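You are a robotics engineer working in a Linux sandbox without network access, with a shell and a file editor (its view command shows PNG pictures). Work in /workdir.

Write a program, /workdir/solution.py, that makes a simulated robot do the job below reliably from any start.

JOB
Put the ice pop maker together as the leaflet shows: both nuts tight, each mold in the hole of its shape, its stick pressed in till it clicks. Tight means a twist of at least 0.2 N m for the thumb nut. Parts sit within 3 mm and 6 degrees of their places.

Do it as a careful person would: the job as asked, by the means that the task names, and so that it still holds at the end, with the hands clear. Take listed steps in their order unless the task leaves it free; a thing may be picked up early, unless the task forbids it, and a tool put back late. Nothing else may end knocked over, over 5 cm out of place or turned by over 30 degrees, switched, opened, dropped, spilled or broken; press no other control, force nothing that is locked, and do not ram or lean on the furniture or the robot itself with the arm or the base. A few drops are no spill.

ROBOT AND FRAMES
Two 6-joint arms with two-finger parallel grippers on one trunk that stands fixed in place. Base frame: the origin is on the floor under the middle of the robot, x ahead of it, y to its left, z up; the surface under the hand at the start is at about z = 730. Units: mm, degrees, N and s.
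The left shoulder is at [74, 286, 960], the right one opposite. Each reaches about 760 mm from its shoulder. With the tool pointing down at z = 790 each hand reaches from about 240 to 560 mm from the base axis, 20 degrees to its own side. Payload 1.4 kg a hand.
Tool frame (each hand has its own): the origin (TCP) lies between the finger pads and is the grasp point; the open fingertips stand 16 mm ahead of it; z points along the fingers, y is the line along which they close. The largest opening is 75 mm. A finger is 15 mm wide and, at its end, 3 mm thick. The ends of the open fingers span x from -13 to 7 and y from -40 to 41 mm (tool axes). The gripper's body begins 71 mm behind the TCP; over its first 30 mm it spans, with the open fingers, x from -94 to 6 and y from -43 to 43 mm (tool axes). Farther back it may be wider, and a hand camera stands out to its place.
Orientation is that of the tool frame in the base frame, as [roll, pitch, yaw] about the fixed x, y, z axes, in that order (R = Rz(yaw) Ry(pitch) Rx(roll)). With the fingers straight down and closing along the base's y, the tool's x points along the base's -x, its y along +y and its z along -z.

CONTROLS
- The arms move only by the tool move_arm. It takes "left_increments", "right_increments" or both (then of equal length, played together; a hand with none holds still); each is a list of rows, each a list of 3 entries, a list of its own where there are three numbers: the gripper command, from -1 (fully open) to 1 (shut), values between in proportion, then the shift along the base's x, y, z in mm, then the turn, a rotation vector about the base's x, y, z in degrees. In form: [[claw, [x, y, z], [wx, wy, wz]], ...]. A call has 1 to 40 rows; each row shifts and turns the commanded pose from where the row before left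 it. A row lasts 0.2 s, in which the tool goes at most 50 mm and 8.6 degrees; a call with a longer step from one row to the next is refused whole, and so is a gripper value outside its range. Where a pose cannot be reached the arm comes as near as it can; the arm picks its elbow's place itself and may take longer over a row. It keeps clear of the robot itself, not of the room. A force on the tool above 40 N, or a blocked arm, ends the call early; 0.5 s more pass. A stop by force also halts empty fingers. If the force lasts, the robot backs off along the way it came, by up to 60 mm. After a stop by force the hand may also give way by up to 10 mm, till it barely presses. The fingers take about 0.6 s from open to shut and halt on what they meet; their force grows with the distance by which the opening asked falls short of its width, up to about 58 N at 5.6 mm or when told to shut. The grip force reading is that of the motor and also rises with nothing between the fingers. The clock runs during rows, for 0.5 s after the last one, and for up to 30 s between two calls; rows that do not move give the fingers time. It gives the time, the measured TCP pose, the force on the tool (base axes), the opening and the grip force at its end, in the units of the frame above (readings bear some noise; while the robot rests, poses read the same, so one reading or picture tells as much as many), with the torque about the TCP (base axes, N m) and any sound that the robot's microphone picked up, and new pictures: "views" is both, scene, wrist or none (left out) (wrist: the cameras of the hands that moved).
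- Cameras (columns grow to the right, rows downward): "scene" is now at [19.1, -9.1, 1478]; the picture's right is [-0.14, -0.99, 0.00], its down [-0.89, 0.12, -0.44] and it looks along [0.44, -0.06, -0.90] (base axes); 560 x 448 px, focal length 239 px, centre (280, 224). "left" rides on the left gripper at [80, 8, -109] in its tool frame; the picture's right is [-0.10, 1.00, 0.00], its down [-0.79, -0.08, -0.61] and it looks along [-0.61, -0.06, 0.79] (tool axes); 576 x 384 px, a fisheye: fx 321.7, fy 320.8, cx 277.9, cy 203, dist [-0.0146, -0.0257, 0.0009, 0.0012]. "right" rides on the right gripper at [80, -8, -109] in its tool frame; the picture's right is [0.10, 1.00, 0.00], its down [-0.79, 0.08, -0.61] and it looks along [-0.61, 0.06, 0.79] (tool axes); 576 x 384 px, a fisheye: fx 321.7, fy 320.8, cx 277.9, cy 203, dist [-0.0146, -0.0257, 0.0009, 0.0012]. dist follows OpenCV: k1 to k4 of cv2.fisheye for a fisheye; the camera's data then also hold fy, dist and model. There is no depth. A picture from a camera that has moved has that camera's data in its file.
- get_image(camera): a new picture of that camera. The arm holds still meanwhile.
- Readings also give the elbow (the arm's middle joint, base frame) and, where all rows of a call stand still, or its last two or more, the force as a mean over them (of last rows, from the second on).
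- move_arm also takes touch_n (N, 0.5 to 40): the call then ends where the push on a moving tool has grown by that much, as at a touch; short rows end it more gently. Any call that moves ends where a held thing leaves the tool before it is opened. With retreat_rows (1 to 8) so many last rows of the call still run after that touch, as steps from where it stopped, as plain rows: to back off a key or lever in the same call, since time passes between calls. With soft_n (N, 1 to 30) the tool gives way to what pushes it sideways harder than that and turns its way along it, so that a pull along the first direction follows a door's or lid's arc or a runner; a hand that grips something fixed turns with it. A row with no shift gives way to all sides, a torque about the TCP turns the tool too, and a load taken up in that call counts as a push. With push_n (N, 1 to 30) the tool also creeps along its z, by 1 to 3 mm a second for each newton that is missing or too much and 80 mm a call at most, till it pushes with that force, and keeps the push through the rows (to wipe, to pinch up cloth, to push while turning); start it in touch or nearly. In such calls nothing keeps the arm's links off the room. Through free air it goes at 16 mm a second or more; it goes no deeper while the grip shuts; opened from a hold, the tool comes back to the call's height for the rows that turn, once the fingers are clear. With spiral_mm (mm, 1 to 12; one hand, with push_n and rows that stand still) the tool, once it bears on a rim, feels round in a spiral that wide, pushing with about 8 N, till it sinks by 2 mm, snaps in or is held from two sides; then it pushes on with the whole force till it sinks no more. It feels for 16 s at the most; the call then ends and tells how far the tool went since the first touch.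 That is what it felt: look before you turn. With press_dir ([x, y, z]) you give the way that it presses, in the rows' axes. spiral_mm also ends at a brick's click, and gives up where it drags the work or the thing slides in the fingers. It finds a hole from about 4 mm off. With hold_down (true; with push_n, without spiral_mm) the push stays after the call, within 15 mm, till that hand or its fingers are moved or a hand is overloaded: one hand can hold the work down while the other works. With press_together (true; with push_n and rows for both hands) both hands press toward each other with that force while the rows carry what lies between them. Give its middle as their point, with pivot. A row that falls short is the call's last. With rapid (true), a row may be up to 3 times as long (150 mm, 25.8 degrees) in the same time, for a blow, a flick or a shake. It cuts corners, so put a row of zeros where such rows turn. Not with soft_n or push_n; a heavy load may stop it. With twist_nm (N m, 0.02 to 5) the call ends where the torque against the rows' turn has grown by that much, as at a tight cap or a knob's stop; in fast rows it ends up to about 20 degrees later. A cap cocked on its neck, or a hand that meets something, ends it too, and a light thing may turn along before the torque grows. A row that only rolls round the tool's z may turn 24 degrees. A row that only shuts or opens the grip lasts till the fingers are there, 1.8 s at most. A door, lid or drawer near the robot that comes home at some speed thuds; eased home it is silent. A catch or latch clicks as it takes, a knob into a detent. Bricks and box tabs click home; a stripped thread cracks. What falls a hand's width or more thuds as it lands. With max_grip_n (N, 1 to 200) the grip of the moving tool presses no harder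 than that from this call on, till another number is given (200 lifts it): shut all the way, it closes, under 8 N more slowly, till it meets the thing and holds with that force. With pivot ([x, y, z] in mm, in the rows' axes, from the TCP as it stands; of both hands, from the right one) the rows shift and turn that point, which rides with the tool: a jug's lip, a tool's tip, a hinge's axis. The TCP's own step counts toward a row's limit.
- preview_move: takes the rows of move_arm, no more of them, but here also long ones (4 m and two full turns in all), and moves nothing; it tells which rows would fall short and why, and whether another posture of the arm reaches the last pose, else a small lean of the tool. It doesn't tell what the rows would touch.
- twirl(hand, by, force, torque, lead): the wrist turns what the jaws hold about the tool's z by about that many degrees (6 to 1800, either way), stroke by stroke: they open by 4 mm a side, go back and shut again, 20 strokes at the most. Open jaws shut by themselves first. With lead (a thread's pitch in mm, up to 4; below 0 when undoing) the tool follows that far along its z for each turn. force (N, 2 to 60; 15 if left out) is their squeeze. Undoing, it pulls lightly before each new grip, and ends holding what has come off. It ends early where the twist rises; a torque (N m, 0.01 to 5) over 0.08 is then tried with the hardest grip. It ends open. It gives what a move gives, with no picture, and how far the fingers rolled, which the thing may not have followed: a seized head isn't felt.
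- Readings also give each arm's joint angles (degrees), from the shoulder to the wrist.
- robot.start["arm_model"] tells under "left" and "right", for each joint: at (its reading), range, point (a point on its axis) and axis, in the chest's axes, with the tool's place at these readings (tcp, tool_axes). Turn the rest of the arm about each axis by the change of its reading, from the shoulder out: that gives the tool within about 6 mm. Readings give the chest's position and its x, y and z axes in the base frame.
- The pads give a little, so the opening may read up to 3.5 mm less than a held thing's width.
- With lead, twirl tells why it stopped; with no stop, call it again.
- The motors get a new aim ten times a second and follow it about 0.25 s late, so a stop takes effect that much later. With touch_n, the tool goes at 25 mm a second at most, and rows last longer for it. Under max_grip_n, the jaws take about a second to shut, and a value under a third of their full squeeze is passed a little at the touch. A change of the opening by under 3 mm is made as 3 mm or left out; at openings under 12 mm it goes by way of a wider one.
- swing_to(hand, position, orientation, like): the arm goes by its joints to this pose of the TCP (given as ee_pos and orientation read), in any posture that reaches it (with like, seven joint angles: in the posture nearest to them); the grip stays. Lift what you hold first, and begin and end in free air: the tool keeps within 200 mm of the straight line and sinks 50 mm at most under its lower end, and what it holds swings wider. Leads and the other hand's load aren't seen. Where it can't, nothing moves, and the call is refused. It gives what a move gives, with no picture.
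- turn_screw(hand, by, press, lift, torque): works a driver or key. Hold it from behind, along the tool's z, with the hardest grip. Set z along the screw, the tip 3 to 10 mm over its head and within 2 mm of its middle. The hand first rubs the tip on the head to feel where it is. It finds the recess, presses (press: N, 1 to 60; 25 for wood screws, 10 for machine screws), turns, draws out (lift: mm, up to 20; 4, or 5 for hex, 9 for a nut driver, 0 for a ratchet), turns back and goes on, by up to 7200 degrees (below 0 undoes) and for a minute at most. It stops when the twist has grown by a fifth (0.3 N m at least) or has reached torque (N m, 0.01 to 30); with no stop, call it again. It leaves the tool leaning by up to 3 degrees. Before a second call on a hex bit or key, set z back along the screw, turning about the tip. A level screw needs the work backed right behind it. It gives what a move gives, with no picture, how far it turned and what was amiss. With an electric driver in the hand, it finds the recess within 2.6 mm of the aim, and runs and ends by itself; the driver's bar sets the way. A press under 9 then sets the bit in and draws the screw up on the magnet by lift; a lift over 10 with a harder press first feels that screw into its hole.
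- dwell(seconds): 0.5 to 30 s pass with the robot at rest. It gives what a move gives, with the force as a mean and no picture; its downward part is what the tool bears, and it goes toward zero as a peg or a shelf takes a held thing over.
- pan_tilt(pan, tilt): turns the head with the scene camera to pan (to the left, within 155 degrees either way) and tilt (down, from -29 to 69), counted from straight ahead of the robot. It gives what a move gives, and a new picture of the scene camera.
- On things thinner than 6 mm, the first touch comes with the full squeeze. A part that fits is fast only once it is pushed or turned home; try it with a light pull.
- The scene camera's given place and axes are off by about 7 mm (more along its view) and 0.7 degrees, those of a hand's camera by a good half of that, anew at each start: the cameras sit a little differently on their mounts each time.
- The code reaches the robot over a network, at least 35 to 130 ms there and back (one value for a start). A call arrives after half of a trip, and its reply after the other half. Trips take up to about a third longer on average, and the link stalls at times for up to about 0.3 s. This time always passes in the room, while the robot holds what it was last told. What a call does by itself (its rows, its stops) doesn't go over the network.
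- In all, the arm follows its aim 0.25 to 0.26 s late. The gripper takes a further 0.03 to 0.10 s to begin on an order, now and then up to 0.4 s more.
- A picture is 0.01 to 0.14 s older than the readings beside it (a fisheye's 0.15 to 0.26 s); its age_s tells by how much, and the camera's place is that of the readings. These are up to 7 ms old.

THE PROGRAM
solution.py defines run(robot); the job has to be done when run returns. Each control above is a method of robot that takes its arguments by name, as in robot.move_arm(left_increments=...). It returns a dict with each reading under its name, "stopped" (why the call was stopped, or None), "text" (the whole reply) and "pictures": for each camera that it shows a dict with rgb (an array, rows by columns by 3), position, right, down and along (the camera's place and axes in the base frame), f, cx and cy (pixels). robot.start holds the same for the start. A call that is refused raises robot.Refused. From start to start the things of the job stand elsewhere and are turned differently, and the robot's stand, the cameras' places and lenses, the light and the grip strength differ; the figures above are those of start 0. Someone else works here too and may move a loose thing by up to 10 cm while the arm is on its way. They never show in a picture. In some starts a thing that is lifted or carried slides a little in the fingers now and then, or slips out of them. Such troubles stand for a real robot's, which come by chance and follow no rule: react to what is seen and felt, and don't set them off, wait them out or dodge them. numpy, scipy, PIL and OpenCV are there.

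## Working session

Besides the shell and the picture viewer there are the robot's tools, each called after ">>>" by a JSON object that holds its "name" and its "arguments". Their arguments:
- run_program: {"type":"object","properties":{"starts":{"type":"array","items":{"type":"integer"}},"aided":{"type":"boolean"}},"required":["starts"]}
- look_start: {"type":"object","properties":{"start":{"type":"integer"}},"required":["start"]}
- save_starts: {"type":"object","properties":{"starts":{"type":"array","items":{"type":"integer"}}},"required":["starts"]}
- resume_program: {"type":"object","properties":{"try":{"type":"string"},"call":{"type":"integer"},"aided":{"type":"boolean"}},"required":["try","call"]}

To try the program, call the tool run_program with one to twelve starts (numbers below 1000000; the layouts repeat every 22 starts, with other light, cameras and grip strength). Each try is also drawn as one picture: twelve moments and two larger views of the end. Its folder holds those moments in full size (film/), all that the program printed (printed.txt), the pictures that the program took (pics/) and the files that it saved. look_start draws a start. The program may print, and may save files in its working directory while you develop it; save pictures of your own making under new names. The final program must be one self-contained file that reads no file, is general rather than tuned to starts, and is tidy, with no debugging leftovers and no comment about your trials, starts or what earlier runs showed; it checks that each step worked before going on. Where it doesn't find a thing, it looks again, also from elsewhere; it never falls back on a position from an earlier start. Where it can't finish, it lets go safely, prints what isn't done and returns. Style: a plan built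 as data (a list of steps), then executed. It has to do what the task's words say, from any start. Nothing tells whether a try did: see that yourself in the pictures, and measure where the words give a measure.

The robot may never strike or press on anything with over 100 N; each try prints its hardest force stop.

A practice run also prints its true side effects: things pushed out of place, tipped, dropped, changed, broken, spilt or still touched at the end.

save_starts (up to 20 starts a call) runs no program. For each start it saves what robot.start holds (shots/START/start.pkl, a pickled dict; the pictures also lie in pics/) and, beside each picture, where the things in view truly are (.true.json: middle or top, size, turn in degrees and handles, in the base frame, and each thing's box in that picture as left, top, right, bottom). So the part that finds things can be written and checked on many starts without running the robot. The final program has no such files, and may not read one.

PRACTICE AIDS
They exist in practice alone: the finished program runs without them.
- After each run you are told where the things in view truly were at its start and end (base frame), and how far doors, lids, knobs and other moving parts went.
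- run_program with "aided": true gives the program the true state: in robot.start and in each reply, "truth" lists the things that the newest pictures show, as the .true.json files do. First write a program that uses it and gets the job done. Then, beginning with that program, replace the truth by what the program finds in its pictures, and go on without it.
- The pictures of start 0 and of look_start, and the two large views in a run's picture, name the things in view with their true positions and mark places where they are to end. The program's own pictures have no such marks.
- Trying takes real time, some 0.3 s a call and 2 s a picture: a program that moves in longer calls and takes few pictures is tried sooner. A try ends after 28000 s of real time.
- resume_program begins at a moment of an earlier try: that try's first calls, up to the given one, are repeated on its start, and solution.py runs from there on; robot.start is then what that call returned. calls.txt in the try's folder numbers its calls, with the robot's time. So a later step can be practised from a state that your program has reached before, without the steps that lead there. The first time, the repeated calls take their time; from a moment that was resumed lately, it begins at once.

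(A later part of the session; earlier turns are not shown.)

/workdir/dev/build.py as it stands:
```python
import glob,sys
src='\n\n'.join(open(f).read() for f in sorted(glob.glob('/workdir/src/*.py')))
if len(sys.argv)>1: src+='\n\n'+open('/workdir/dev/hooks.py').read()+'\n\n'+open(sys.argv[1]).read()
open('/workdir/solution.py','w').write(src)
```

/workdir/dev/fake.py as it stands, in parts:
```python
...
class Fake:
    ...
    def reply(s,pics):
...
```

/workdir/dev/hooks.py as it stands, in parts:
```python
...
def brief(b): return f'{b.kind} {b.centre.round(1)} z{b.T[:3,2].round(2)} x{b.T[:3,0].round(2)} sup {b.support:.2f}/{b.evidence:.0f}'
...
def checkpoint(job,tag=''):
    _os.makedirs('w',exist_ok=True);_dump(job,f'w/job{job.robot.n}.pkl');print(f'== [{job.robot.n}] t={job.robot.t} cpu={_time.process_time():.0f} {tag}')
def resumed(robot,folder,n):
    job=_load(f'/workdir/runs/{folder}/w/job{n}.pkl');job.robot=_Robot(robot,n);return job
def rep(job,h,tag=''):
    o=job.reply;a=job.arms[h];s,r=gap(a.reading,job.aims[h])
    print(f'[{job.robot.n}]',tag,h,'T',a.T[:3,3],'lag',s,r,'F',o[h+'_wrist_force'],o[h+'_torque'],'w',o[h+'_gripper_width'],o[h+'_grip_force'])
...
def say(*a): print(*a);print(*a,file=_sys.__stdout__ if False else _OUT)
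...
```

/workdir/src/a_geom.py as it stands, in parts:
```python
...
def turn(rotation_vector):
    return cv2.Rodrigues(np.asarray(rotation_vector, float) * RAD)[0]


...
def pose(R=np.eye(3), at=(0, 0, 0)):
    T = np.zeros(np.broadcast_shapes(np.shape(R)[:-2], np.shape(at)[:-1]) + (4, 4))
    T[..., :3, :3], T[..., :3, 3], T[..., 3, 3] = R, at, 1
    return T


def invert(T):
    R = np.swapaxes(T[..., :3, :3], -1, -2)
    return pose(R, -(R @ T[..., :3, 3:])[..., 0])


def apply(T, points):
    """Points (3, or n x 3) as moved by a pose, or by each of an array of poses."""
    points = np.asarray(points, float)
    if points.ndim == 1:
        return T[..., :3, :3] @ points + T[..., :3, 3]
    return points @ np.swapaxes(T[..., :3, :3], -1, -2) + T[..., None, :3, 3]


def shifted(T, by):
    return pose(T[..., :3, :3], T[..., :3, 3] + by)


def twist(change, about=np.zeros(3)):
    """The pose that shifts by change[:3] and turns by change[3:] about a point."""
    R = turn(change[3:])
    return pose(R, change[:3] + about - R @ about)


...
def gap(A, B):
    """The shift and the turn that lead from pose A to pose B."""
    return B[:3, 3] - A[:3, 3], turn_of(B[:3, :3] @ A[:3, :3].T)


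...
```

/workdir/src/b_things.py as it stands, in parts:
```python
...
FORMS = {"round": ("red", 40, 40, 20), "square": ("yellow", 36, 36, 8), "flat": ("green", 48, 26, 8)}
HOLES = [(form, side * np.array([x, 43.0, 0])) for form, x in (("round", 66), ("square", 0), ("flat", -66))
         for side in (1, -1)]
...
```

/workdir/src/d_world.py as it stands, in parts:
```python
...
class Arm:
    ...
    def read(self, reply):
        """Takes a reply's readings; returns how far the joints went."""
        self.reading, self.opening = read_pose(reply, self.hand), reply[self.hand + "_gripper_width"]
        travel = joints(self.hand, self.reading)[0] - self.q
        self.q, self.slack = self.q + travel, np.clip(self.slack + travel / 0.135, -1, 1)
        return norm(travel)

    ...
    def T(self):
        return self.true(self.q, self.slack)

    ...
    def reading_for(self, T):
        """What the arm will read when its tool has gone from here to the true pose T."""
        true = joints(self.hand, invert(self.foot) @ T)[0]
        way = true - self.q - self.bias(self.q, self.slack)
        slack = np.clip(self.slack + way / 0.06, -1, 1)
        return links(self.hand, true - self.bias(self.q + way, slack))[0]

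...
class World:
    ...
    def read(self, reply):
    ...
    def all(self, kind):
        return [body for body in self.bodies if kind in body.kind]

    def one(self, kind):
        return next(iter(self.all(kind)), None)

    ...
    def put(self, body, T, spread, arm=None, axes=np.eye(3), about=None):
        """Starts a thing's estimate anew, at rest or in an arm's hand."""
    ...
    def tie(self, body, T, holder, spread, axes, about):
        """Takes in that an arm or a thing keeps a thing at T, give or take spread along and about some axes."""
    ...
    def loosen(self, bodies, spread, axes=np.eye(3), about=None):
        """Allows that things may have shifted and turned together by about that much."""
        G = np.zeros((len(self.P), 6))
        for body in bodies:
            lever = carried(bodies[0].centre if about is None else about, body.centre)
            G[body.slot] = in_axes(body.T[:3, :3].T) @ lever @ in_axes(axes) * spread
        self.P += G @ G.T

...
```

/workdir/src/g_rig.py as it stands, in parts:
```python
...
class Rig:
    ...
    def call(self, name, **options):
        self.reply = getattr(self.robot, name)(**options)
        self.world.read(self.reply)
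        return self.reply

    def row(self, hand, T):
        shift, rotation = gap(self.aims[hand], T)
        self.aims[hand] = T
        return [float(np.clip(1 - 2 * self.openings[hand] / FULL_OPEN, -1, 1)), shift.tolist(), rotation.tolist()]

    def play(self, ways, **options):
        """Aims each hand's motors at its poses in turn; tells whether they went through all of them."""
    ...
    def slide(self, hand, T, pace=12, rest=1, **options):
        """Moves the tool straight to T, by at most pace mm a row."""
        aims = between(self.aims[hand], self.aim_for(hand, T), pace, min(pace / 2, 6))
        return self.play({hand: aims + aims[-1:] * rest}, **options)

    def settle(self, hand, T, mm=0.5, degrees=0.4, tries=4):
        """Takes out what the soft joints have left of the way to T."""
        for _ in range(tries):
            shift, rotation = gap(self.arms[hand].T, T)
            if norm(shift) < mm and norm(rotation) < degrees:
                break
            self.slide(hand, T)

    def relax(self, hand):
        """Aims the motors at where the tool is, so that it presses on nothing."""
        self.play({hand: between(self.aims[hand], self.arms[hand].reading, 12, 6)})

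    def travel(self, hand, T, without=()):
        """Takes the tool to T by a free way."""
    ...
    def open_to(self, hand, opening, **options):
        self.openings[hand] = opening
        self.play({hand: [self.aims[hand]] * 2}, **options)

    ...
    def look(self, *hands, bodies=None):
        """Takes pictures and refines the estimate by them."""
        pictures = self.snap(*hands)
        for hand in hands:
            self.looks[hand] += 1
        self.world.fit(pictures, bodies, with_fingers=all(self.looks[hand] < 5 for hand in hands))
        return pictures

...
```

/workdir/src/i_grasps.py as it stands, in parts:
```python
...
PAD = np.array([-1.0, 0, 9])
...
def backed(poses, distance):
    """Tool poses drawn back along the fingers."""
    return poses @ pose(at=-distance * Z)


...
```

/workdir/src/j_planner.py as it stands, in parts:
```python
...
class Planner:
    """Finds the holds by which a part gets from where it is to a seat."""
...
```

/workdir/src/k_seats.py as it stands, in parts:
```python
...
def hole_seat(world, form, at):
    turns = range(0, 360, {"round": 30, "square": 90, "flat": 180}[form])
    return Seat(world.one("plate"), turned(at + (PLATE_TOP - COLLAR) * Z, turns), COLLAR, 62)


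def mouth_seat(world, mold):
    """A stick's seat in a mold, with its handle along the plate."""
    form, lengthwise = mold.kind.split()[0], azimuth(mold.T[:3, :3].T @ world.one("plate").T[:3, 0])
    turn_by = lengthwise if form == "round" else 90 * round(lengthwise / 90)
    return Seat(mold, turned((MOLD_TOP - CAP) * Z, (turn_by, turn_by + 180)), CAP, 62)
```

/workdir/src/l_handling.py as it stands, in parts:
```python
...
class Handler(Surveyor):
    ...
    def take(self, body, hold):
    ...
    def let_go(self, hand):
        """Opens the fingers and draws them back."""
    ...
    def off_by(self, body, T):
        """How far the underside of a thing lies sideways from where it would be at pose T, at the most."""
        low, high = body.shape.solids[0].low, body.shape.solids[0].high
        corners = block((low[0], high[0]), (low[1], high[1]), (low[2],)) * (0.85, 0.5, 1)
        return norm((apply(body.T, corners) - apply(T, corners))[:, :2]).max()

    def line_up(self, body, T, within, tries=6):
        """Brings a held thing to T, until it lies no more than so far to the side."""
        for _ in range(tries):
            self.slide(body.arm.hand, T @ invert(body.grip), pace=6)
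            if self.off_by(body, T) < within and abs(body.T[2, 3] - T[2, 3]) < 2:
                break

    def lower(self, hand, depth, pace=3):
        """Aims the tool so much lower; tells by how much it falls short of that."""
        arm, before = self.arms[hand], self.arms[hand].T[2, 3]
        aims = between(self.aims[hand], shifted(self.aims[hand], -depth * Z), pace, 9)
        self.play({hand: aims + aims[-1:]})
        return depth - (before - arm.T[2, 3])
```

```bash
cd /workdir; cat runs/012_start9/out.txt
```

```text
[117] taken right T [ 332.71 -317.04  776.29] lag [1.34 0.46 1.44] [-0.28 -0.17  0.11] F [-0.3, -0.1, -1.1] [0.0, 0.03, 0.04] w 25.9 35.8
nut [ 335.7 -317.4  767. ] z[-0.35  0.02  0.94] x[ 0.91 -0.22  0.35] sup 0.66/32 (array([ 1.7 ,  0.02, -1.01]), array([-0.19,  0.46, -0.01]))
[  22.68   28.72   97.07   53.12   88.   -100.35] 17.652427014610993
== [119] t=267.1 cpu=3 hover
lined err [0.41 0.19 2.63] tilt [-0.17 -0.23] q6 -100 [122]  right T [ 440.41 -186.98  859.77] lag [ 0.22 -1.56  2.15] [-0.28 -0.32 -0.01] F [1.0, 0.6, 0.5] [0.0, 0.03, 0.02] w 25.9 35.2
seen err [ 1.15 -1.38  2.65] tilt [-0.27 -0.24] q6 -100 [123]  right T [ 441.32 -188.56  859.64] lag [ 0.22 -1.56  2.15] [-0.28 -0.32 -0.01] F [0.6, 1.1, -0.3] [0.0, 0.01, 0.0] w 25.9 36.5
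low err [ 0.85 -1.88  1.63] tilt [-0.24 -0.25] q6 -100 [124]  right T [ 441.03 -189.07  858.62] lag [ 0.02 -1.16  0.15] [-0.34 -0.24 -0.01] F [0.0, 0.8, 0.2] [-0.02, 0.01, -0.01] w 25.9 35.7
low err [ 0.7  -1.89  0.32] tilt [-0.33 -0.3 ] q6 -100 [125]  right T [ 440.84 -189.09  857.31] lag [ 0.22 -1.16 -1.55] [-0.39 -0.15 -0.01] F [1.8, -0.2, 0.1] [-0.01, 0.02, 0.01] w 25.9 36.4
low err [ 0.71 -1.74 -0.08] tilt [-0.33 -0.3 ] q6 -100 [126]  right T [ 440.85 -188.95  856.91] lag [ 0.32 -1.66 -4.15] [-0.39 -0.15 -0.11] F [0.9, 0.2, 2.2] [-0.02, 0.08, 0.02] w 25.9 35.7
low err [ 0.52 -1.68 -4.3 ] tilt [-0.5  -0.41] q6 -100 [127]  right T [ 440.61 -188.93  852.69] lag [ 0.62 -1.76 -2.95] [-0.5   0.01 -0.1 ] F [-0.4, -0.8, 1.0] [-0.01, 0.04, -0.01] w 25.9 36.2
low err [ 0.64 -1.77 -6.29] tilt [-0.41 -0.36] q6 -100 [128]  right T [ 440.75 -188.99  850.7 ] lag [ 0.42 -1.46 -3.95] [-0.44 -0.07 -0.1 ] F [0.1, 1.2, 2.8] [0.04, -0.04, 0.04] w 25.9 36.1
seen err [ 0.95 -1.28 -5.57] tilt [-0.46 -0.36] q6 -100 [129]  right T [ 441.1  -188.56  851.47] lag [ 0.42 -1.46 -3.95] [-0.44 -0.07 -0.1 ] F [-0.3, 0.9, 2.2] [0.03, -0.05, 0.0] w 25.9 36.0
== [129] t=277.7 cpu=4 on
turn err [ 0.93 -0.59 -6.32] tilt [-0.56 -0.  ] q6 -71 [130]  right T [ 441.07 -187.93  850.72] lag [ 0.28 -2.19 -3.76] [-0.29  0.2  -0.75] F [-1.8, -0.5, 0.5] [0.02, -0.03, 0.04] w 25.9 35.6

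turn err [ 1.09 -0.77 -6.44] tilt [-0.47 -0.14] q6 -43 [131]  right T [ 441.19 -188.32  850.6 ] lag [ 0.03 -1.93 -3.76] [-0.59  0.33 -0.76] F [-1.5, -0.4, -0.1] [0.04, 0.04, 0.06] w 25.9 35.4

turn err [ 1.3   0.71 -6.45] tilt [-0.22  0.15] q6 -15 [132]  right T [ 441.33 -186.86  850.59] lag [-0.26 -3.42 -3.78] [-0.32  0.32 -0.56] F [2.0, 0.0, 0.9] [0.0, 0.02, 0.05] w 25.9 35.4

turn err [ 1.85 -0.05 -6.62] tilt [0.1 0.1] q6 11 [133]  right T [ 441.81 -187.66  850.42] lag [-0.87 -2.66 -3.61] [-0.29  0.23 -0.96] F [1.0, 0.1, 1.8] [0.01, 0.0, 0.07] w 25.9 36.1

turn err [ 1.1  -0.43 -6.69] tilt [ 0.46 -0.06] q6 38 [134]  right T [ 441.   -188.02  850.35] lag [-0.2  -2.25 -3.54] [-0.24  0.03 -0.85] F [1.3, 0.8, 1.7] [-0.01, -0.03, 0.05] w 25.9 35.7

turn err [ 1.18 -0.56 -6.72] tilt [ 0.5  -0.28] q6 67 [135]  right T [ 440.99 -188.08  850.33] lag [-0.28 -2.11 -3.52] [-0.2  -0.01 -0.54] F [1.6, 0.6, 2.2] [-0.03, -0.1, 0.04] w 25.9 35.9

== [136] t=289.6 cpu=4 turned
pull err [ 1.64  0.76 -6.16] tilt [ 0.37 -0.34] q6 67 [137]  right T [ 441.51 -186.85  850.87] lag [ 0.12 -2.51  0.28] [-0.15 -0.09 -0.34] F [0.7, 0.6, -1.0] [0.04, -0.02, 0.04] w 25.9 35.8
pull err [ 1.71  0.88 -5.8 ] tilt [ 0.4  -0.38] q6 67 [138]  right T [ 441.59 -186.74  851.22] lag [ 0.42 -2.31  3.88] [-0.18 -0.23 -0.25] F [0.2, 0.4, -1.9] [0.05, -0.04, 0.04] w 25.9 36.2
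pull err [ 1.74  0.72 -3.61] tilt [ 0.49 -0.33] q6 67 [139]  right T [ 441.64 -186.89  853.41] lag [ 0.32 -2.11  5.68] [-0.13 -0.31 -0.25] F [-0.1, 0.9, -2.0] [0.07, -0.03, 0.01] w 25.9 36.0
pull err [1.3  0.83 0.06] tilt [ 0.63 -0.35] q6 67 [140]  right T [ 441.25 -186.78  857.09] lag [ 0.72 -2.41  5.98] [-0.16 -0.45 -0.15] F [0.9, 0.5, -1.2] [0.04, -0.03, 0.02] w 25.9 35.9
```

```bash
cd /workdir; cat > dev/x5.py <<'E'
@guarded
def run(robot):
    job=resumed(robot,'012_start9',136);w=job.world;h='right';a=job.arms[h];b=a.load
    for i in range(4):
        o=job.call('twirl',hand=h,by=1500,force=15,torque=.3,lead=.8);print(o['text']);rep(job,h);print({k:v for k,v in o.items() if k not in('text','pictures') and k[:4] not in('left','righ','ches','trut')})
        print([t for t in o.get('truth',[]) if 'nut' in str(t)])
        job.aims[h]=a.reading;job.openings[h]=a.opening;checkpoint(job,'twirled')
        if o['stopped'] or 'twist' in o['text']: break
    o=job.call('move_arm',right_increments=[job.row(h,job.aims[h])],views='both');rep(job,h);print(o.get('truth'))
E
python3 dev/build.py dev/x5.py
```

```text
(no output)
```

>>> {"name": "resume_program", "arguments": {"try": "012_start9", "call": 136, "aided": true}}

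```text
start 9: the program ran to its end; ended at 572 s after 5 calls; force stops 0; side effects: none; picture: runs/013_start9/film.png
truly, at the start (base frame, mm): freezer base middle [540.0, -65.0, 747.0], turned -90.0 degrees; end stand middle [490.0, -450.0, 782.0], turned -90.0 degrees; end stand middle [585.0, -450.0, 782.0], turned -90.0 degrees; mold plate middle [490.0, 310.0, 761.0], turned 0.0 degrees; round mold middle [400.0, 200.0, 782.0], turned 0.0 degrees; round mold middle [400.0, 138.0, 782.0], turned 0.0 degrees; square mold middle [490.0, 200.0, 782.0], turned 0.0 degrees; square mold middle [470.0, 126.0, 782.0], turned -178.0 degrees; flat mold middle [580.0, 200.0, 782.0], turned 0.0 degrees; flat mold middle [580.0, 138.0, 782.0], turned 0.0 degrees; thumb nut middle [334.0, -319.0, 744.0], turned -8.0 degrees; thumb nut middle [366.0, -272.0, 747.0], turned 84.0 degrees; round pop stick middle [490.0, -280.0, 800.0], turned -90.0 degrees; round pop stick middle [433.0, -393.0, 762.0], turned 34.0 degrees; square pop stick middle [565.0, -355.0, 800.0], turned -90.0 degrees; square pop stick middle [415.0, -280.0, 800.0], turned -90.0 degrees
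truly, at the end (base frame, mm): freezer base middle [446.0, -71.0, 747.0], turned -95.0 degrees; end stand middle [456.0, 47.0, 794.0], turned -95.0 degrees; end stand middle [436.0, -188.0, 794.0], turned -95.0 degrees; mold plate middle [447.0, -70.0, 831.0], turned -95.0 degrees; round mold middle [401.0, 200.0, 782.0], turned 0.0 degrees; round mold middle [401.0, 138.0, 782.0], turned 0.0 degrees; square mold middle [491.0, 200.0, 782.0], turned 0.0 degrees; square mold middle [471.0, 126.0, 782.0], turned -178.0 degrees; flat mold middle [581.0, 200.0, 782.0], turned 0.0 degrees; flat mold middle [581.0, 138.0, 782.0], turned 0.0 degrees; thumb nut middle [436.0, -188.0, 840.0], turned 137.0 degrees; thumb nut middle [366.0, -272.0, 747.0], turned 84.0 degrees; round pop stick middle [490.0, -280.0, 800.0], turned -90.0 degrees; square pop stick middle [565.0, -355.0, 800.0], turned -90.0 degrees; square pop stick middle [415.0, -280.0, 800.0], turned -90.0 degrees; flat pop stick middle [565.0, -280.0, 800.0], turned -90.0 degrees
```

```bash
cd /workdir; cut -c1-900 runs/013_start9/out.txt | grep -v -e '^left' -e '^chest'
```

```text
time: 358.7
right_ee_pos: [436.4, -186.4, 852.5]
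right_orientation: [-178.9, -1.8, 72.7]
right_wrist_force: [0.1, 0.0, 1.0]
right_mean force: [-0.04, 0.11, -0.17]
right_torque: [-0.01, 0.0, -0.02]
right_gripper_width: 74.9
right_grip_force: 0.1
right_joint angles: [10.2, 27.2, 0.0, 100.8, 52.2, 87.9, 117.5]
right_elbow: [198.1, -275.1, 1195.1]
head pan, tilt: [0.0, 60.1]
fingers rolled: 58.0
strokes: 4
[137]  right T [ 441.72 -188.67  851.63] lag [-0.38 -4.41 -5.22] [-0.15 -1.78 49.7 ] F [0.1, 0.0, 1.0] [-0.01, 0.0, -0.02] w 74.9 0.1
{'stopped': None, 'time': 358.7, 'head pan, tilt': [0.0, 60.1], 'fingers rolled': 58.0, 'strokes': 4}
[{'name': 'thumb nut', 'centre': [437.0, -188.0, 840.0], 'size': [27.0, 27.0, 19.0], 'yaw': -138.0, 'tilt': 0, 'foot_top_z': [830.0, 849.0]}, {'name': 'thumb nut', 'centre': [366.0, -272.0, 747.0], 'size': [27.0, 27.0, 19.0], 'yaw': 84.0, 'tilt': 0, 'foot_top_z': [738.0, 757.0]}]
== [137] t=358.7 cpu=1 twirled
time: 431.9
right_ee_pos: [435.5, -187.6, 848.5]
right_orientation: [-178.4, -1.4, 72.5]
right_wrist_force: [-1.3, 0.9, -0.3]
right_mean force: [-1.07, -0.03, -0.09]
right_torque: [0.01, -0.02, -0.04]
right_gripper_width: 74.9
right_grip_force: 0.0
right_joint angles: [10.1, 27.8, 0.0, 100.8, 52.1, 88.0, 117.6]
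right_elbow: [201.0, -274.9, 1193.9]
head pan, tilt: [0.0, 60.1]
fingers rolled: 47.0
strokes: 3
[138]  right T [ 440.87 -189.32  847.67] lag [0.9 1.2 4. ] [ 0.23 -0.6   0.19] F [-1.3, 0.9, -0.3] [0.01, -0.02, -0.04] w 74.9 0.0
{'stopped': None, 'time': 431.9, 'head pan, tilt': [0.0, 60.1], 'fingers rolled': 47.0, 'strokes': 3}
[{'name': 'thumb nut', 'centre': [437.0, -188.0, 840.0], 'size': [27.0, 27.0, 19.0], 'yaw': 179.0, 'tilt': 0, 'foot_top_z': [830.0, 849.0]}, {'name': 'thumb nut', 'centre': [366.0, -272.0, 747.0], 'size': [27.0, 27.0, 19.0], 'yaw': 84.0, 'tilt': 0, 'foot_top_z': [738.0, 757.0]}]
== [138] t=431.9 cpu=1 twirled
time: 502.7
right_ee_pos: [434.0, -186.5, 852.1]
right_orientation: [-179.4, -1.0, 83.3]
right_wrist_force: [0.1, -0.6, 0.1]
right_mean force: [-0.7, -0.3, 0.32]
right_torque: [0.0, -0.05, 0.02]
right_gripper_width: 74.5
right_grip_force: 0.1
right_joint angles: [10.2, 28.4, 0.0, 98.9, 52.9, 88.8, 106.9]
right_elbow: [203.0, -274.0, 1192.0]
head pan, tilt: [0.0, 60.1]
fingers rolled: 28.0
strokes: 3
[139]  right T [ 440.48 -188.2   851.38] lag [ 1.5 -1.1 -3.6] [  0.6    0.9  -10.78] F [0.1, -0.6, 0.1] [0.0, -0.05, 0.02] w 74.5 0.1
{'stopped': None, 'time': 502.7, 'head pan, tilt': [0.0, 60.1], 'fingers rolled': 28.0, 'strokes': 3}
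[{'name': 'thumb nut', 'centre': [436.0, -188.0, 840.0], 'size': [27.0, 27.0, 19.0], 'yaw': 153.0, 'tilt': 0, 'foot_top_z': [830.0, 849.0]}, {'name': 'thumb nut', 'centre': [366.0, -272.0, 747.0], 'size': [27.0, 27.0, 19.0], 'yaw': 84.0, 'tilt': 0, 'foot_top_z': [738.0, 757.0]}]
== [139] t=502.7 cpu=1 twirled
time: 571.1
right_ee_pos: [434.5, -185.1, 851.7]
right_orientation: [179.9, -1.4, 83.0]
right_wrist_force: [-0.2, 0.1, -0.4]
right_mean force: [-0.04, -0.1, -0.05]
right_torque: [0.02, 0.0, -0.03]
right_gripper_width: 74.9
right_grip_force: 0.0
right_joint angles: [10.3, 27.8, 0.0, 99.9, 51.7, 88.7, 107.3]
right_elbow: [200.8, -274.0, 1193.1]
head pan, tilt: [0.0, 60.1]
fingers rolled: 19.0
strokes: 3
[140]  right T [ 439.87 -187.07  850.88] lag [-0.5 -1.4  0.4] [-0.31  0.74  0.31] F [-0.2, 0.1, -0.4] [0.02, 0.0, -0.03] w 74.9 0.0
{'stopped': None, 'time': 571.1, 'head pan, tilt': [0.0, 60.1], 'fingers rolled': 19.0, 'strokes': 3}
[{'name': 'thumb nut', 'centre': [436.0, -188.0, 840.0], 'size': [27.0, 27.0, 19.0], 'yaw': 137.0, 'tilt': 0, 'foot_top_z': [830.0, 849.0]}, {'name': 'thumb nut', 'centre': [366.0, -272.0, 747.0], 'size': [27.0, 27.0, 19.0], 'yaw': 84.0, 'tilt': 0, 'foot_top_z': [738.0, 757.0]}]
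== [140] t=571.1 cpu=1 twirled
[141]  right T [ 439.87 -187.07  850.88] lag [0. 0. 0.] [0. 0. 0.] F [0.6, -0.4, -0.5] [0.03, -0.01, -0.02] w 74.9 0.1
[{'name': 'freezer base', 'centre': [446.0, -71.0, 747.0], 'size': [280.0, 160.0, 35.0], 'yaw': -95.0, 'tilt': 0, 'foot_top_z': [730.0, 765.0]}, {'name': 'end stand', 'centre': [456.0, 47.0, 794.0], 'size': [12.0, 56.0, 88.0], 'yaw': -95.0, 'tilt': 0, 'foot_top_z': [750.0, 838.0]}, {'name': 'end stand', 'centre': [436.0, -188.0, 794.0], 'size': [12.0, 56.0, 88.0], 'yaw': -95.0, 'tilt': 0, 'foot_top_z': [750.0, 838.0]}, {'name': 'mold plate', 'centre': [447.0, -70.0, 831.0], 'size': [272.0, 154.0, 23.0], 'yaw': -95.0, 'tilt': 0, 'foot_top_z': [820.0, 843.0]}, {'name': 'round mold', 'centre': [401.0, 200.0, 782.0], 'size': [46.0, 46.0, 89.0], 'yaw': 0.0, 'tilt': 0, 'foot_top_z': [738.0, 827.0]}, {'name': 'round mold', 'centre': [401.0, 138.0, 782.0], 'size': [46.0, 46.0, 89.0], 'yaw': 0.0, 'tilt': 0, 'foot_top_z': [738.0, 827.0]}, {'name': 'square mold', 'centre': [491.0, 200.0, 782.0], 's
```

```bash
cd /workdir; cat > dev/x5.py <<'E'
def roll(job,h,axis,by,drop=0,**k):
    a=job.arms[h];T=a.T;base=job.aims[h];r0=a.reading_for(T);aims=[];n=math.ceil(abs(by)/8)
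    for j in range(1,n+1):
        s,r=gap(r0,a.reading_for(twist(np.array([0,0,-drop*j/n,0,0,-by*j/n]),axis)@T));aims.append(pose(turn(r)@base[:3,:3],base[:3,3]+s))
    job.play({h:aims+aims[-1:]},**k)
@guarded
def run(robot):
    job=resumed(robot,'012_start9',136);w=job.world;h='right';a=job.arms[h];b=a.load;axis=b.T[:3,3].copy();z=a.T[2,3]
    def tell(tag):
        rep(job,h,f'{tag} q6 {a.q[5]:.0f}')
        print('    ',[(t['centre'],t['yaw']) for t in job.reply.get('truth',[]) if 'nut' in str(t)][:1],{k:v for k,v in job.reply.items() if 'sound' in k or 'hear' in k})
    job.relax(h)
    for i in range(4):
        job.open_to(h,40);tell('open')
        roll(job,h,axis,-(a.q[5]+100));T=a.T.copy();T[:2,3]=axis[:2];T[2,3]=z-.4*i;job.settle(h,T,1,1,2);tell('back')
        job.open_to(h,0,max_grip_n=30);tell('shut')
        for k in range(4):
            roll(job,h,axis,50,**({'views':'wrist'} if k==3 else {}));tell('turn')
            if abs(gap(a.reading,job.aims[h])[1][2])>5: break
        else: continue
        break
    checkpoint(job)
E
python3 dev/build.py dev/x5.py
```

```text
(no output)
```

>>> {"name": "resume_program", "arguments": {"try": "012_start9", "call": 136, "aided": true}}

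```text
start 9: the program ran to its end; ended at 365 s after 34 calls; force stops 0; side effects: pop nut is still touched; picture: runs/014_start9/film.png
truly, at the start (base frame, mm): freezer base middle [540.0, -65.0, 747.0], turned -90.0 degrees; end stand middle [490.0, -450.0, 782.0], turned -90.0 degrees; end stand middle [585.0, -450.0, 782.0], turned -90.0 degrees; mold plate middle [490.0, 310.0, 761.0], turned 0.0 degrees; round mold middle [400.0, 200.0, 782.0], turned 0.0 degrees; round mold middle [400.0, 138.0, 782.0], turned 0.0 degrees; square mold middle [490.0, 200.0, 782.0], turned 0.0 degrees; square mold middle [470.0, 126.0, 782.0], turned -178.0 degrees; flat mold middle [580.0, 200.0, 782.0], turned 0.0 degrees; flat mold middle [580.0, 138.0, 782.0], turned 0.0 degrees; thumb nut middle [334.0, -319.0, 744.0], turned -8.0 degrees; thumb nut middle [366.0, -272.0, 747.0], turned 84.0 degrees; round pop stick middle [490.0, -280.0, 800.0], turned -90.0 degrees; round pop stick middle [433.0, -393.0, 762.0], turned 34.0 degrees; square pop stick middle [565.0, -355.0, 800.0], turned -90.0 degrees; square pop stick middle [415.0, -280.0, 800.0], turned -90.0 degrees
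truly, at the end (base frame, mm): freezer base middle [446.0, -71.0, 747.0], turned -95.0 degrees; end stand middle [456.0, 47.0, 794.0], turned -95.0 degrees; mold plate middle [448.0, -71.0, 832.0], turned -94.0 degrees; round mold middle [401.0, 200.0, 782.0], turned 0.0 degrees; round mold middle [401.0, 138.0, 782.0], turned 0.0 degrees; square mold middle [491.0, 200.0, 782.0], turned 0.0 degrees; square mold middle [471.0, 126.0, 782.0], turned -178.0 degrees; flat mold middle [581.0, 200.0, 782.0], turned 0.0 degrees; flat mold middle [581.0, 138.0, 782.0], turned 0.0 degrees; thumb nut middle [439.0, -188.0, 838.0], turned -160.0 degrees; thumb nut middle [366.0, -272.0, 747.0], turned 84.0 degrees; round pop stick middle [490.0, -280.0, 800.0], turned -90.0 degrees; square pop stick middle [565.0, -355.0, 800.0], turned -90.0 degrees; square pop stick middle [415.0, -280.0, 800.0], turned -90.0 degrees; flat pop stick middle [565.0, -280.0, 800.0], turned -90.0 degrees; flat pop stick middle [490.0, -355.0, 800.0], turned -90.0 degrees
```

```bash
cd /workdir; cut -c1-300 runs/014_start9/out.txt | grep -v '^ *\[\] {}'
```

```text
[138] open q6 67 right T [ 442.   -186.57  851.24] lag [ 0.1 -0.2 -0.8] [-0.08 -0.05 -0.2 ] F [-1.4, -0.2, -0.3] [-0.02, 0.0, 0.01] w 39.9 0.1
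     [([437.0, -188.0, 840.0], -83.0)] {}
[141] back q6 -86 right T [ 439.85 -187.02  850.11] lag [0.86 1.48 0.72] [-0.03 -0.22 -0.16] F [-1.5, 0.0, -0.8] [0.01, -0.01, 0.0] w 39.9 0.0
     [([437.0, -188.0, 840.0], -83.0)] {}
[142] shut q6 -86 right T [ 441.53 -186.3   851.6 ] lag [-0.44  1.08 -0.78] [-0.03 -0.22 -0.06] F [0.0, -1.1, -0.2] [-0.01, -0.04, 0.03] w 25.9 26.8
     [([437.0, -188.0, 840.0], -83.0)] {}
[143] turn q6 -40 right T [ 440.73 -185.5   851.18] lag [ 0.5   0.12 -0.36] [ 0.41  0.15 -0.91] F [-2.0, -1.1, -0.5] [0.04, 0.03, 0.08] w 25.9 26.7
     [([437.0, -187.0, 840.0], -132.0)] {}
[144] turn q6 5 right T [ 441.95 -185.38  851.1 ] lag [ 0.34  0.14 -0.29] [ 0.29 -0.07 -0.71] F [-0.8, -0.7, -0.2] [0.0, -0.03, 0.08] w 25.9 27.2
     [([437.0, -187.0, 840.0], 177.0)] {}
[145] turn q6 51 right T [ 442.31 -186.43  851.83] lag [ 0.69  0.33 -1.02] [ 0.21 -0.45 -0.8 ] F [3.0, 0.8, 1.4] [-0.04, -0.03, 0.04] w 25.9 26.8
     [([438.0, -188.0, 840.0], 127.0)] {}
[146] turn q6 100 right T [ 441.41 -186.49  851.25] lag [ 1.38 -0.4  -0.43] [-0.01 -0.31 -0.6 ] F [0.8, 0.3, 1.5] [-0.05, -0.02, 0.05] w 25.9 26.8
     [([438.0, -188.0, 840.0], 77.0)] {}
[147] open q6 100 right T [ 441.51 -186.88  851.26] lag [ 1.28  0.   -0.43] [-0.01 -0.31 -0.5 ] F [0.9, 0.7, 0.2] [0.03, 0.04, 0.01] w 39.9 0.1
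     [([437.0, -188.0, 839.0], 77.0)] {}
[149] back q6 -86 right T [ 441.53 -186.66  849.83] lag [-0.17  0.19  1.84] [ 0.14 -0.62  0.27] F [0.6, 0.5, -0.2] [0.03, 0.03, -0.02] w 39.9 0.0
     [([437.0, -188.0, 839.0], 77.0)] {}
[150] shut q6 -86 right T [ 440.56 -187.16  850.84] lag [0.13 0.49 0.84] [ 0.07 -0.43  0.07] F [0.8, -0.4, 0.8] [0.0, 0.06, -0.03] w 25.9 26.8
     [([437.0, -188.0, 839.0], 77.0)] {}
[151] turn q6 -40 right T [ 439.67 -186.38  850.69] lag [0.88 0.53 1.  ] [ 0.13  0.03 -0.83] F [-1.3, -0.5, -0.2] [0.0, 0.01, 0.04] w 25.9 26.1
     [([436.0, -187.0, 839.0], 28.0)] {}
[152] turn q6 6 right T [ 440.97 -185.19  850.59] lag [0.36 0.61 1.1 ] [ 0.24 -0.17 -0.42] F [-1.3, 0.5, -1.4] [-0.01, 0.0, 0.06] w 25.9 26.9
     [([437.0, -187.0, 839.0], -22.0)] {}
[153] turn q6 51 right T [ 441.73 -185.37  850.93] lag [0.75 0.6  0.78] [ 0.29 -0.26 -0.51] F [1.5, 0.1, 1.1] [-0.03, -0.06, 0.03] w 25.9 27.0
     [([438.0, -187.0, 839.0], -72.0)] {}
[154] turn q6 100 right T [ 442.21 -186.29  850.86] lag [1.07 0.83 0.86] [ 0.1  -0.42 -0.61] F [1.0, -0.1, 0.0] [-0.03, -0.05, 0.08] w 25.9 26.9
     [([438.0, -188.0, 839.0], -122.0)] {}
[155] open q6 100 right T [ 442.01 -186.24  850.66] lag [1.47 0.13 1.06] [ 0.1  -0.42 -0.41] F [0.6, -0.6, -0.4] [-0.02, 0.0, 0.02] w 39.9 0.0
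     [([437.0, -188.0, 839.0], -122.0)] {}
[158] back q6 -86 right T [ 441.74 -186.43  849.69] lag [-0.57  0.14  0.86] [-0.16 -0.58 -0.21] F [1.2, 1.3, 0.4] [0.03, -0.01, -0.01] w 39.9 0.0
     [([437.0, -188.0, 839.0], -122.0)] {}
[159] shut q6 -86 right T [ 440.43 -186.73  849.47] lag [0.73 0.44 1.06] [-0.26 -0.29 -0.  ] F [1.0, 0.2, 0.2] [-0.02, 0.02, 0.01] w 25.9 26.4
     [([437.0, -188.0, 839.0], -122.0)] {}
[160] turn q6 -39 right T [ 440.94 -185.38  849.27] lag [ 0.44 -0.04  1.27] [ 0.19 -0.11 -0.43] F [-2.4, -1.1, -0.4] [-0.02, 0.0, 0.05] w 25.9 26.2
     [([437.0, -187.0, 839.0], -171.0)] {}
[161] turn q6 6 right T [ 441.67 -185.78  849.6 ] lag [0.79 0.28 0.95] [ 0.35  0.   -0.53] F [-1.9, -0.4, -0.6] [0.03, -0.03, 0.06] w 25.9 25.9
     [([438.0, -187.0, 839.0], 139.0)] {}
[162] turn q6 51 right T [ 442.16 -186.94  849.53] lag [0.78 0.95 1.02] [ 0.23 -0.37 -0.42] F [-1.5, 0.3, 0.2] [0.01, -0.04, 0.04] w 25.9 26.2
     [([438.0, -188.0, 839.0], 89.0)] {}
[163] turn q6 100 right T [ 441.53 -186.6   849.38] lag [0.87 0.14 1.2 ] [ 0.25 -0.47 -0.53] F [1.1, 0.4, -0.4] [0.05, 0.0, 0.04] w 25.9 25.7
     [([438.0, -189.0, 839.0], 39.0)] {}
[164] open q6 100 right T [ 442.2  -186.62  849.39] lag [0.67 0.24 1.2 ] [ 0.24 -0.57 -0.23] F [0.6, -0.2, 0.1] [0.02, 0.03, -0.02] w 39.9 0.1
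     [([437.0, -188.0, 838.0], 39.0)] {}
[165] back q6 -87 right T [ 441.57 -186.98  849.77] lag [0.02 0.59 0.87] [-0.31 -0.51  0.28] F [2.6, 0.7, 0.7] [0.01, 0.0, 0.0] w 39.9 0.1
     [([437.0, -188.0, 838.0], 39.0)] {}
[166] shut q6 -87 right T [ 440.05 -187.54  849.01] lag [0.52 0.69 1.67] [-0.15 -0.34  0.08] F [1.0, -0.1, -0.6] [0.03, 0.07, -0.03] w 25.5 26.5
     [([436.0, -188.0, 838.0], 39.0)] {}
[167] turn q6 -40 right T [ 440.05 -186.26  848.98] lag [0.25 0.8  1.71] [ 0.03  0.01 -0.76] F [-1.2, -1.0, 0.5] [0.0, 0.0, 0.05] w 25.5 26.1
     [([436.0, -187.0, 839.0], -10.0)] {}
[168] turn q6 5 right T [ 441.15 -185.3   848.9 ] lag [-0.13  0.76  1.79] [ 0.25  0.1  -0.85] F [0.7, -0.2, -0.8] [-0.04, -0.02, 0.06] w 25.5 26.6
     [([438.0, -187.0, 839.0], -60.0)] {}
[169] turn q6 51 right T [ 441.59 -185.16  848.74] lag [0.52 0.35 1.96] [ 0.54 -0.37 -0.84] F [-0.7, -0.2, 0.2] [-0.04, -0.04, 0.01] w 25.5 26.7
     [([438.0, -187.0, 838.0], -110.0)] {}
[170] turn q6 100 right T [ 442.33 -185.49  848.68] lag [ 0.79 -0.    2.04] [ 0.36 -0.6  -0.65] F [0.8, 0.8, 0.5] [-0.05, -0.04, 0.06] w 25.5 26.7
     [([439.0, -188.0, 838.0], -160.0)] {}
== [170] t=365.0 cpu=1 
```

```bash
cd /workdir; python3 - <<'E'
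s=open('dev/x5.py').read()
i=s.index('@guarded')
s=s[:i].replace("job.play({h:aims+aims[-1:]},**k)","return job.play({h:aims+aims[-1:]},**k)").replace("abs(by)/8","abs(by)/step").replace("drop=0,","drop=0,step=8,")+'''@guarded
def run(robot):
    job=resumed(robot,'014_start9',170);w=job.world;h='right';a=job.arms[h];b=a.load;axis=np.array([441.2,-186.6,0]);z=a.T[2,3]
    def tell(tag):
        rep(job,h,f'{tag} q6 {a.q[5]:.0f}')
        print('    ',[(t['centre'],t['yaw']) for t in job.reply.get('truth',[]) if 'nut' in str(t)][:1],{k:v for k,v in job.reply.items() if 'sound' in k or 'hear' in k})
    for i in range(12):
        job.open_to(h,40)
        roll(job,h,axis,-(a.q[5]+104)*1.06,step=16,rapid=True);tell('back');T=a.T.copy();T[:2,3]=axis[:2];T[2,3]=z-.47*i;job.settle(h,T,1.2,1,2)
        job.open_to(h,0,max_grip_n=15)
        ok=roll(job,h,axis,215,.47,twist_nm=.15);tell('turn')
        if not ok: break
    checkpoint(job)
    job.open_to(h,0,max_grip_n=200);tell('hard')
    if a.q[5]>60:
        job.open_to(h,40);roll(job,h,axis,-120);job.open_to(h,0,max_grip_n=200)
    for i in range(20):
        roll(job,h,axis,3);tell('fine')
        if job.reply[h+'_torque'][2]>.42: break
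    job.relax(h);tell('relaxed');job.open_to(h,45);job.slide(h,backed(a.T,50));checkpoint(job)
'''
open('dev/x5.py','w').write(s)
E
python3 dev/build.py dev/x5.py
```

```text
(no output)
```

>>> {"name": "resume_program", "arguments": {"try": "014_start9", "call": 170, "aided": true}}

```text
start 9: the program ran to its end; ended at 466 s after 46 calls; force stops 0; side effects: none; picture: runs/015_start9/film.png
truly, at the start (base frame, mm): freezer base middle [540.0, -65.0, 747.0], turned -90.0 degrees; end stand middle [490.0, -450.0, 782.0], turned -90.0 degrees; end stand middle [585.0, -450.0, 782.0], turned -90.0 degrees; mold plate middle [490.0, 310.0, 761.0], turned 0.0 degrees; round mold middle [400.0, 200.0, 782.0], turned 0.0 degrees; round mold middle [400.0, 138.0, 782.0], turned 0.0 degrees; square mold middle [490.0, 200.0, 782.0], turned 0.0 degrees; square mold middle [470.0, 126.0, 782.0], turned -178.0 degrees; flat mold middle [580.0, 200.0, 782.0], turned 0.0 degrees; flat mold middle [580.0, 138.0, 782.0], turned 0.0 degrees; thumb nut middle [334.0, -319.0, 744.0], turned -8.0 degrees; thumb nut middle [366.0, -272.0, 747.0], turned 84.0 degrees; round pop stick middle [490.0, -280.0, 800.0], turned -90.0 degrees; round pop stick middle [433.0, -393.0, 762.0], turned 34.0 degrees; square pop stick middle [565.0, -355.0, 800.0], turned -90.0 degrees; square pop stick middle [415.0, -280.0, 800.0], turned -90.0 degrees
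truly, at the end (base frame, mm): freezer base middle [446.0, -69.0, 747.0], turned -95.0 degrees; end stand middle [456.0, 49.0, 794.0], turned -95.0 degrees; mold plate middle [446.0, -69.0, 831.0], turned -95.0 degrees; round mold middle [401.0, 200.0, 782.0], turned 0.0 degrees; round mold middle [401.0, 138.0, 782.0], turned 0.0 degrees; square mold middle [491.0, 200.0, 782.0], turned 0.0 degrees; square mold middle [471.0, 126.0, 782.0], turned -178.0 degrees; flat mold middle [581.0, 200.0, 782.0], turned 0.0 degrees; flat mold middle [581.0, 138.0, 782.0], turned 0.0 degrees; thumb nut middle [436.0, -186.0, 834.0], turned 84.0 degrees; thumb nut middle [366.0, -272.0, 747.0], turned 84.0 degrees; round pop stick middle [490.0, -280.0, 800.0], turned -90.0 degrees; round pop stick middle [433.0, -393.0, 762.0], turned 34.0 degrees; square pop stick middle [565.0, -355.0, 800.0], turned -90.0 degrees; square pop stick middle [415.0, -280.0, 800.0], turned -90.0 degrees; flat pop stick middle [565.0, -280.0, 800.0], turned -90.0 degrees
```

```bash
cd /workdir; cut -c1-300 runs/015_start9/out.txt | grep -v '^ *\[\] {}' | sed -e 's/right T//' | paste - - | cut -c1-230
```

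```text
[172] back q6 -103  [ 442.98 -187.55  850.5 ] lag [-0.81 -0.35  0.38] [-0.12 -0.7   0.36] F [1.1, 0.3, 0.0] [-0.02, 0.04, 0.02] w 39.5 0.1	     [([436.0, -188.0, 838.0], -160.0)] {}
[175] turn q6 98  [ 441.83 -186.73  848.08] lag [ 0.86 -0.48  0.51] [ 0.24 -0.59 -0.76] F [1.4, 1.7, 0.7] [0.0, -0.02, 0.07] w 25.5 14.6	     [([438.0, -189.0, 838.0], -14.0)] {}
[177] back q6 -102  [ 443.06 -186.61  848.87] lag [-0.93  0.46 -0.15] [-0.17 -0.53  0.24] F [0.9, 0.6, -0.5] [0.0, 0.03, 0.0] w 39.5 0.1	     [([437.0, -188.0, 837.0], -14.0)] {}
[180] turn q6 99  [ 442.71 -186.1   848.42] lag [ 0.5   0.54 -0.77] [ 0.48 -0.45 -0.5 ] F [2.6, -0.2, 1.0] [-0.05, -0.01, 0.04] w 25.9 15.1	     [([438.0, -188.0, 837.0], 131.0)] {}
[182] back q6 -102  [ 441.42 -186.93  847.76] lag [ 0.15  0.05 -0.03] [-0.04 -0.52  0.35] F [1.0, 1.2, 0.1] [0.02, 0.03, -0.03] w 39.9 0.1	     [([437.0, -188.0, 837.0], 132.0)] {}
[184] turn q6 99  [ 440.94 -185.98  847.48] lag [ 1.42  0.42 -0.19] [ 0.51 -0.22 -0.34] F [1.0, 0.6, -0.2] [-0.04, -0.02, 0.06] w 25.9 14.4	     [([437.0, -188.0, 836.0], -83.0)] {}
[186] back q6 -103  [ 444.9  -186.44  848.05] lag [-0.71 -0.24 -0.7 ] [-0.23 -0.43  0.36] F [3.3, 2.2, -1.7] [0.01, 0.06, -0.01] w 39.9 0.0	     [([437.0, -188.0, 836.0], -83.0)] {}
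[189] turn q6 99  [ 442.38 -186.78  846.32] lag [ 0.21  0.64 -0.18] [ 0.56 -0.22 -0.47] F [1.7, 1.2, -0.4] [-0.06, -0.02, 0.01] w 26.2 14.5	     [([438.0, -188.0, 836.0], 63.0)] {}
[191] back q6 -103  [ 441.27 -187.7   846.63] lag [-0.6   1.01 -0.46] [-0.23 -0.39  0.18] F [2.4, 1.4, 0.0] [0.01, 0.05, -0.02] w 40.2 0.1	     [([437.0, -188.0, 835.0], 63.0)] {}
[193] turn q6 98  [ 442.11 -185.68  846.51] lag [ 1.37  0.05 -0.77] [ 0.49 -0.45 -0.85] F [1.7, 0.0, 0.2] [0.0, -0.08, 0.06] w 26.2 14.6	     [([438.0, -188.0, 835.0], -151.0)] {}
[195] back q6 -102  [ 443.2  -186.81  846.59] lag [-0.71  0.22 -0.74] [-0.07 -0.49  0.17] F [-0.1, -0.5, 0.3] [0.0, -0.01, -0.03] w 40.2 0.1	     [([437.0, -188.0, 835.0], -151.0)] {}
  [199] stopped: stopped in row 15 (right hand): the torque grew by the amount asked; the commanded pose is now the measured one	[199] turn q6 0  [ 440.82 -183.9   845.97] lag [0. 0. 0.] [0. 0. 0.] F [-1.0, 0.2, -1.5] [-0.14, -0.0
     [([437.0, -186.0, 837.0], 111.0)] {}	== [199] t=447.8 cpu=1 
[200] hard q6 1  [ 440.6  -183.83  845.7 ] lag [ 0.1 -0.3  0.3] [-0.  -0.   0.1] F [0.9, 0.4, -1.2] [-0.02, -0.01, 0.01] w 25.5 54.4	     [([437.0, -186.0, 837.0], 110.0)] {}
[201] fine q6 2  [ 439.78 -184.31  845.3 ] lag [0.4  0.01 0.84] [-0.09  0.05 -1.02] F [1.6, 0.0, -0.5] [0.13, -0.04, 0.07] w 25.5 54.6	     [([437.0, -186.0, 836.0], 109.0)] {}
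[202] fine q6 4  [ 439.96 -184.16  845.09] lag [0.75 0.04 0.99] [-0.04 -0.08 -1.42] F [-2.6, -1.5, -0.7] [0.08, -0.04, 0.07] w 25.5 54.5	     [([437.0, -186.0, 836.0], 106.0)] {}
[203] fine q6 7  [ 440.54 -184.11  845.19] lag [0.82 0.22 0.79] [ 0.09 -0.15 -1.82] F [-0.5, -0.9, 0.3] [0.13, -0.04, 0.1] w 25.5 54.2	     [([437.0, -186.0, 836.0], 104.0)] {}
[204] fine q6 9  [ 440.79 -184.36  845.24] lag [1.06 0.62 0.68] [ 0.12 -0.25 -2.02] F [-2.1, -1.3, -1.5] [0.15, -0.07, 0.13] w 25.5 54.6	     [([437.0, -186.0, 836.0], 101.0)] {}
[205] fine q6 12  [ 441.37 -184.12  845.3 ] lag [1.   0.54 0.54] [ 0.26 -0.48 -2.02] F [1.0, 0.1, -0.3] [0.13, -0.03, 0.19] w 25.5 53.9	     [([437.0, -186.0, 837.0], 98.0)] {}
[206] fine q6 14  [ 440.36 -184.28  845.22] lag [1.82 0.66 0.7 ] [ 0.38 -0.34 -2.52] F [1.5, 0.0, 0.4] [0.21, -0.06, 0.23] w 25.5 53.5	     [([437.0, -186.0, 836.0], 96.0)] {}
[207] fine q6 17  [ 440.05 -184.5   845.07] lag [2.25 0.9  0.84] [ 0.28 -0.39 -2.52] F [-1.1, -0.6, -0.6] [0.02, -0.04, 0.27] w 25.5 54.0	     [([437.0, -186.0, 836.0], 93.0)] {}
[208] fine q6 19  [ 439.9  -184.5   844.94] lag [2.48 0.97 0.99] [ 0.28 -0.33 -3.12] F [-1.4, -0.5, -0.9] [-0.02, -0.06, 0.32] w 25.5 53.7	     [([437.0, -186.0, 836.0], 91.0)] {}
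[209] fine q6 23  [ 440.8  -184.69  844.88] lag [1.72 1.25 1.04] [ 0.26 -0.38 -2.32] F [-0.5, -0.5, -0.7] [0.06, -0.03, 0.27] w 25.2 52.7	     [([437.0, -186.0, 836.0], 91.0)] {}
[210] fine q6 25  [ 441.33 -184.79  844.84] lag [1.24 1.38 1.08] [ 0.29 -0.23 -2.22] F [0.3, -0.2, 0.4] [0.09, 0.0, 0.22] w 25.2 51.6	     [([437.0, -186.0, 836.0], 91.0)] {}
[211] fine q6 27  [ 441.75 -184.78  844.9 ] lag [0.96 1.39 1.03] [ 0.27 -0.27 -3.12] F [2.2, 0.7, 0.4] [0.08, -0.03, 0.31] w 24.8 50.6	     [([437.0, -186.0, 836.0], 89.0)] {}
[212] fine q6 30  [ 441.77 -185.01  845.07] lag [1.02 1.6  0.87] [ 0.25 -0.32 -3.42] F [1.8, 0.2, -2.1] [0.05, -0.06, 0.42] w 24.8 50.7	     [([437.0, -186.0, 836.0], 87.0)] {}
[213] fine q6 32  [ 441.38 -184.94  845.03] lag [1.44 1.48 0.91] [ 0.19 -0.14 -3.62] F [1.7, 0.0, -2.4] [0.11, -0.05, 0.43] w 24.8 50.9	     [([437.0, -186.0, 836.0], 84.0)] {}
[214] relaxed q6 32  [ 441.17 -185.27  844.44] lag [ 0.4 -0.2  0.6] [ 0.09 -0.03 -0.4 ] F [-0.4, -0.1, -1.2] [-0.04, 0.01, 0.02] w 24.8 50.5	     [([437.0, -186.0, 836.0], 84.0)] {}
== [216] t=465.7 cpu=1 	
```

```bash
cd /workdir
cat > dev/x6.py <<'E'
def state(job,b,T,tag,h):
    s,r=gap(T,b.T);print(tag,'err',s,r,'off %.2f'%job.off_by(b,T),end=' ');rep(job,h)
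def extra(job): print('     ',{k:v for k,v in job.reply.items() if k not in('text','pictures','time','head pan, tilt') and k[:4] not in('left','righ','ches','trut')})
def insert(job,b,seat,spread,release=True):
    w=job.world
    leg=Planner(w,b).leg(seat);print(b.kind,leg.hold.hand,leg.to,leg.hold.width,leg.hold.cost,leg.hold.exit,apply(leg.hold.T,PAD),(b.T@leg.hold.T)[:3,2])
    job.take(b,leg.hold);h=leg.hold.hand;a=job.arms[h];rep(job,h,'taken');print(brief(b),gap(invert(leg.hold.T),b.grip))
    at=lambda up:shifted(seat.parent.T@leg.T,up*Z)
    job.travel(h,at(seat.lead+14)@invert(b.grip));job.look(h);checkpoint(job,'hover '+b.kind)
    job.line_up(b,at(seat.lead+3),1.5);state(job,b,at(0),'lined',h)
    job.line_up(b,at(16),1.5);job.look(h);job.line_up(b,at(12),.8);state(job,b,at(0),'lined',h)
    job.lower(h,b.T[2,3]-at(0)[2,3]+5);state(job,b,at(0),'down',h);extra(job)
    if release:
        job.let_go(h);w.loosen([b],np.array([1,1,1,1,1,1.]));w.tie(b,at(0),seat.parent,np.array(spread),at(0)[:3,:3],at(0)[:3,3])
        job.look(h);say(brief(b),apply(invert(seat.parent.T),b.T[:3,3]))
    checkpoint(job,'done '+b.kind);return h,at
@guarded
def run(robot):
    job=resumed(robot,'015_start9',216);w=job.world
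    b=job.arms['right'].load;st=w.all('stand')[1];w.put(b,st.T@pose(at=76*Z),np.ones(6)*.5);w.loosen([w.one('base'),w.one('plate'),b]+w.all('stand'),np.array([2,2,.1,.1,.1,1]))
    job.look('right')
    for f in FORMS:
        at=min([a for g,a in HOLES if g==f],key=lambda a:-apply(w.one('plate').T,a)[0])
        insert(job,w.all(f+' mold')[0],hole_seat(w,f,at),(.4,.4,.3,.5,.5,1))
    b=w.all('square stick')[1];h,at=insert(job,b,mouth_seat(w,w.all('square mold')[0]),None,False)
    for i in range(10):
        job.lower(h,5);state(job,b,at(0),'press',h);extra(job)
        if job.reply[h+'_wrist_force'][2]>32 or 'click' in job.reply['text']: break
    job.relax(h);job.let_go(h);job.look(h)
E
python3 dev/build.py dev/x6.py
```

```text
(no output)
```

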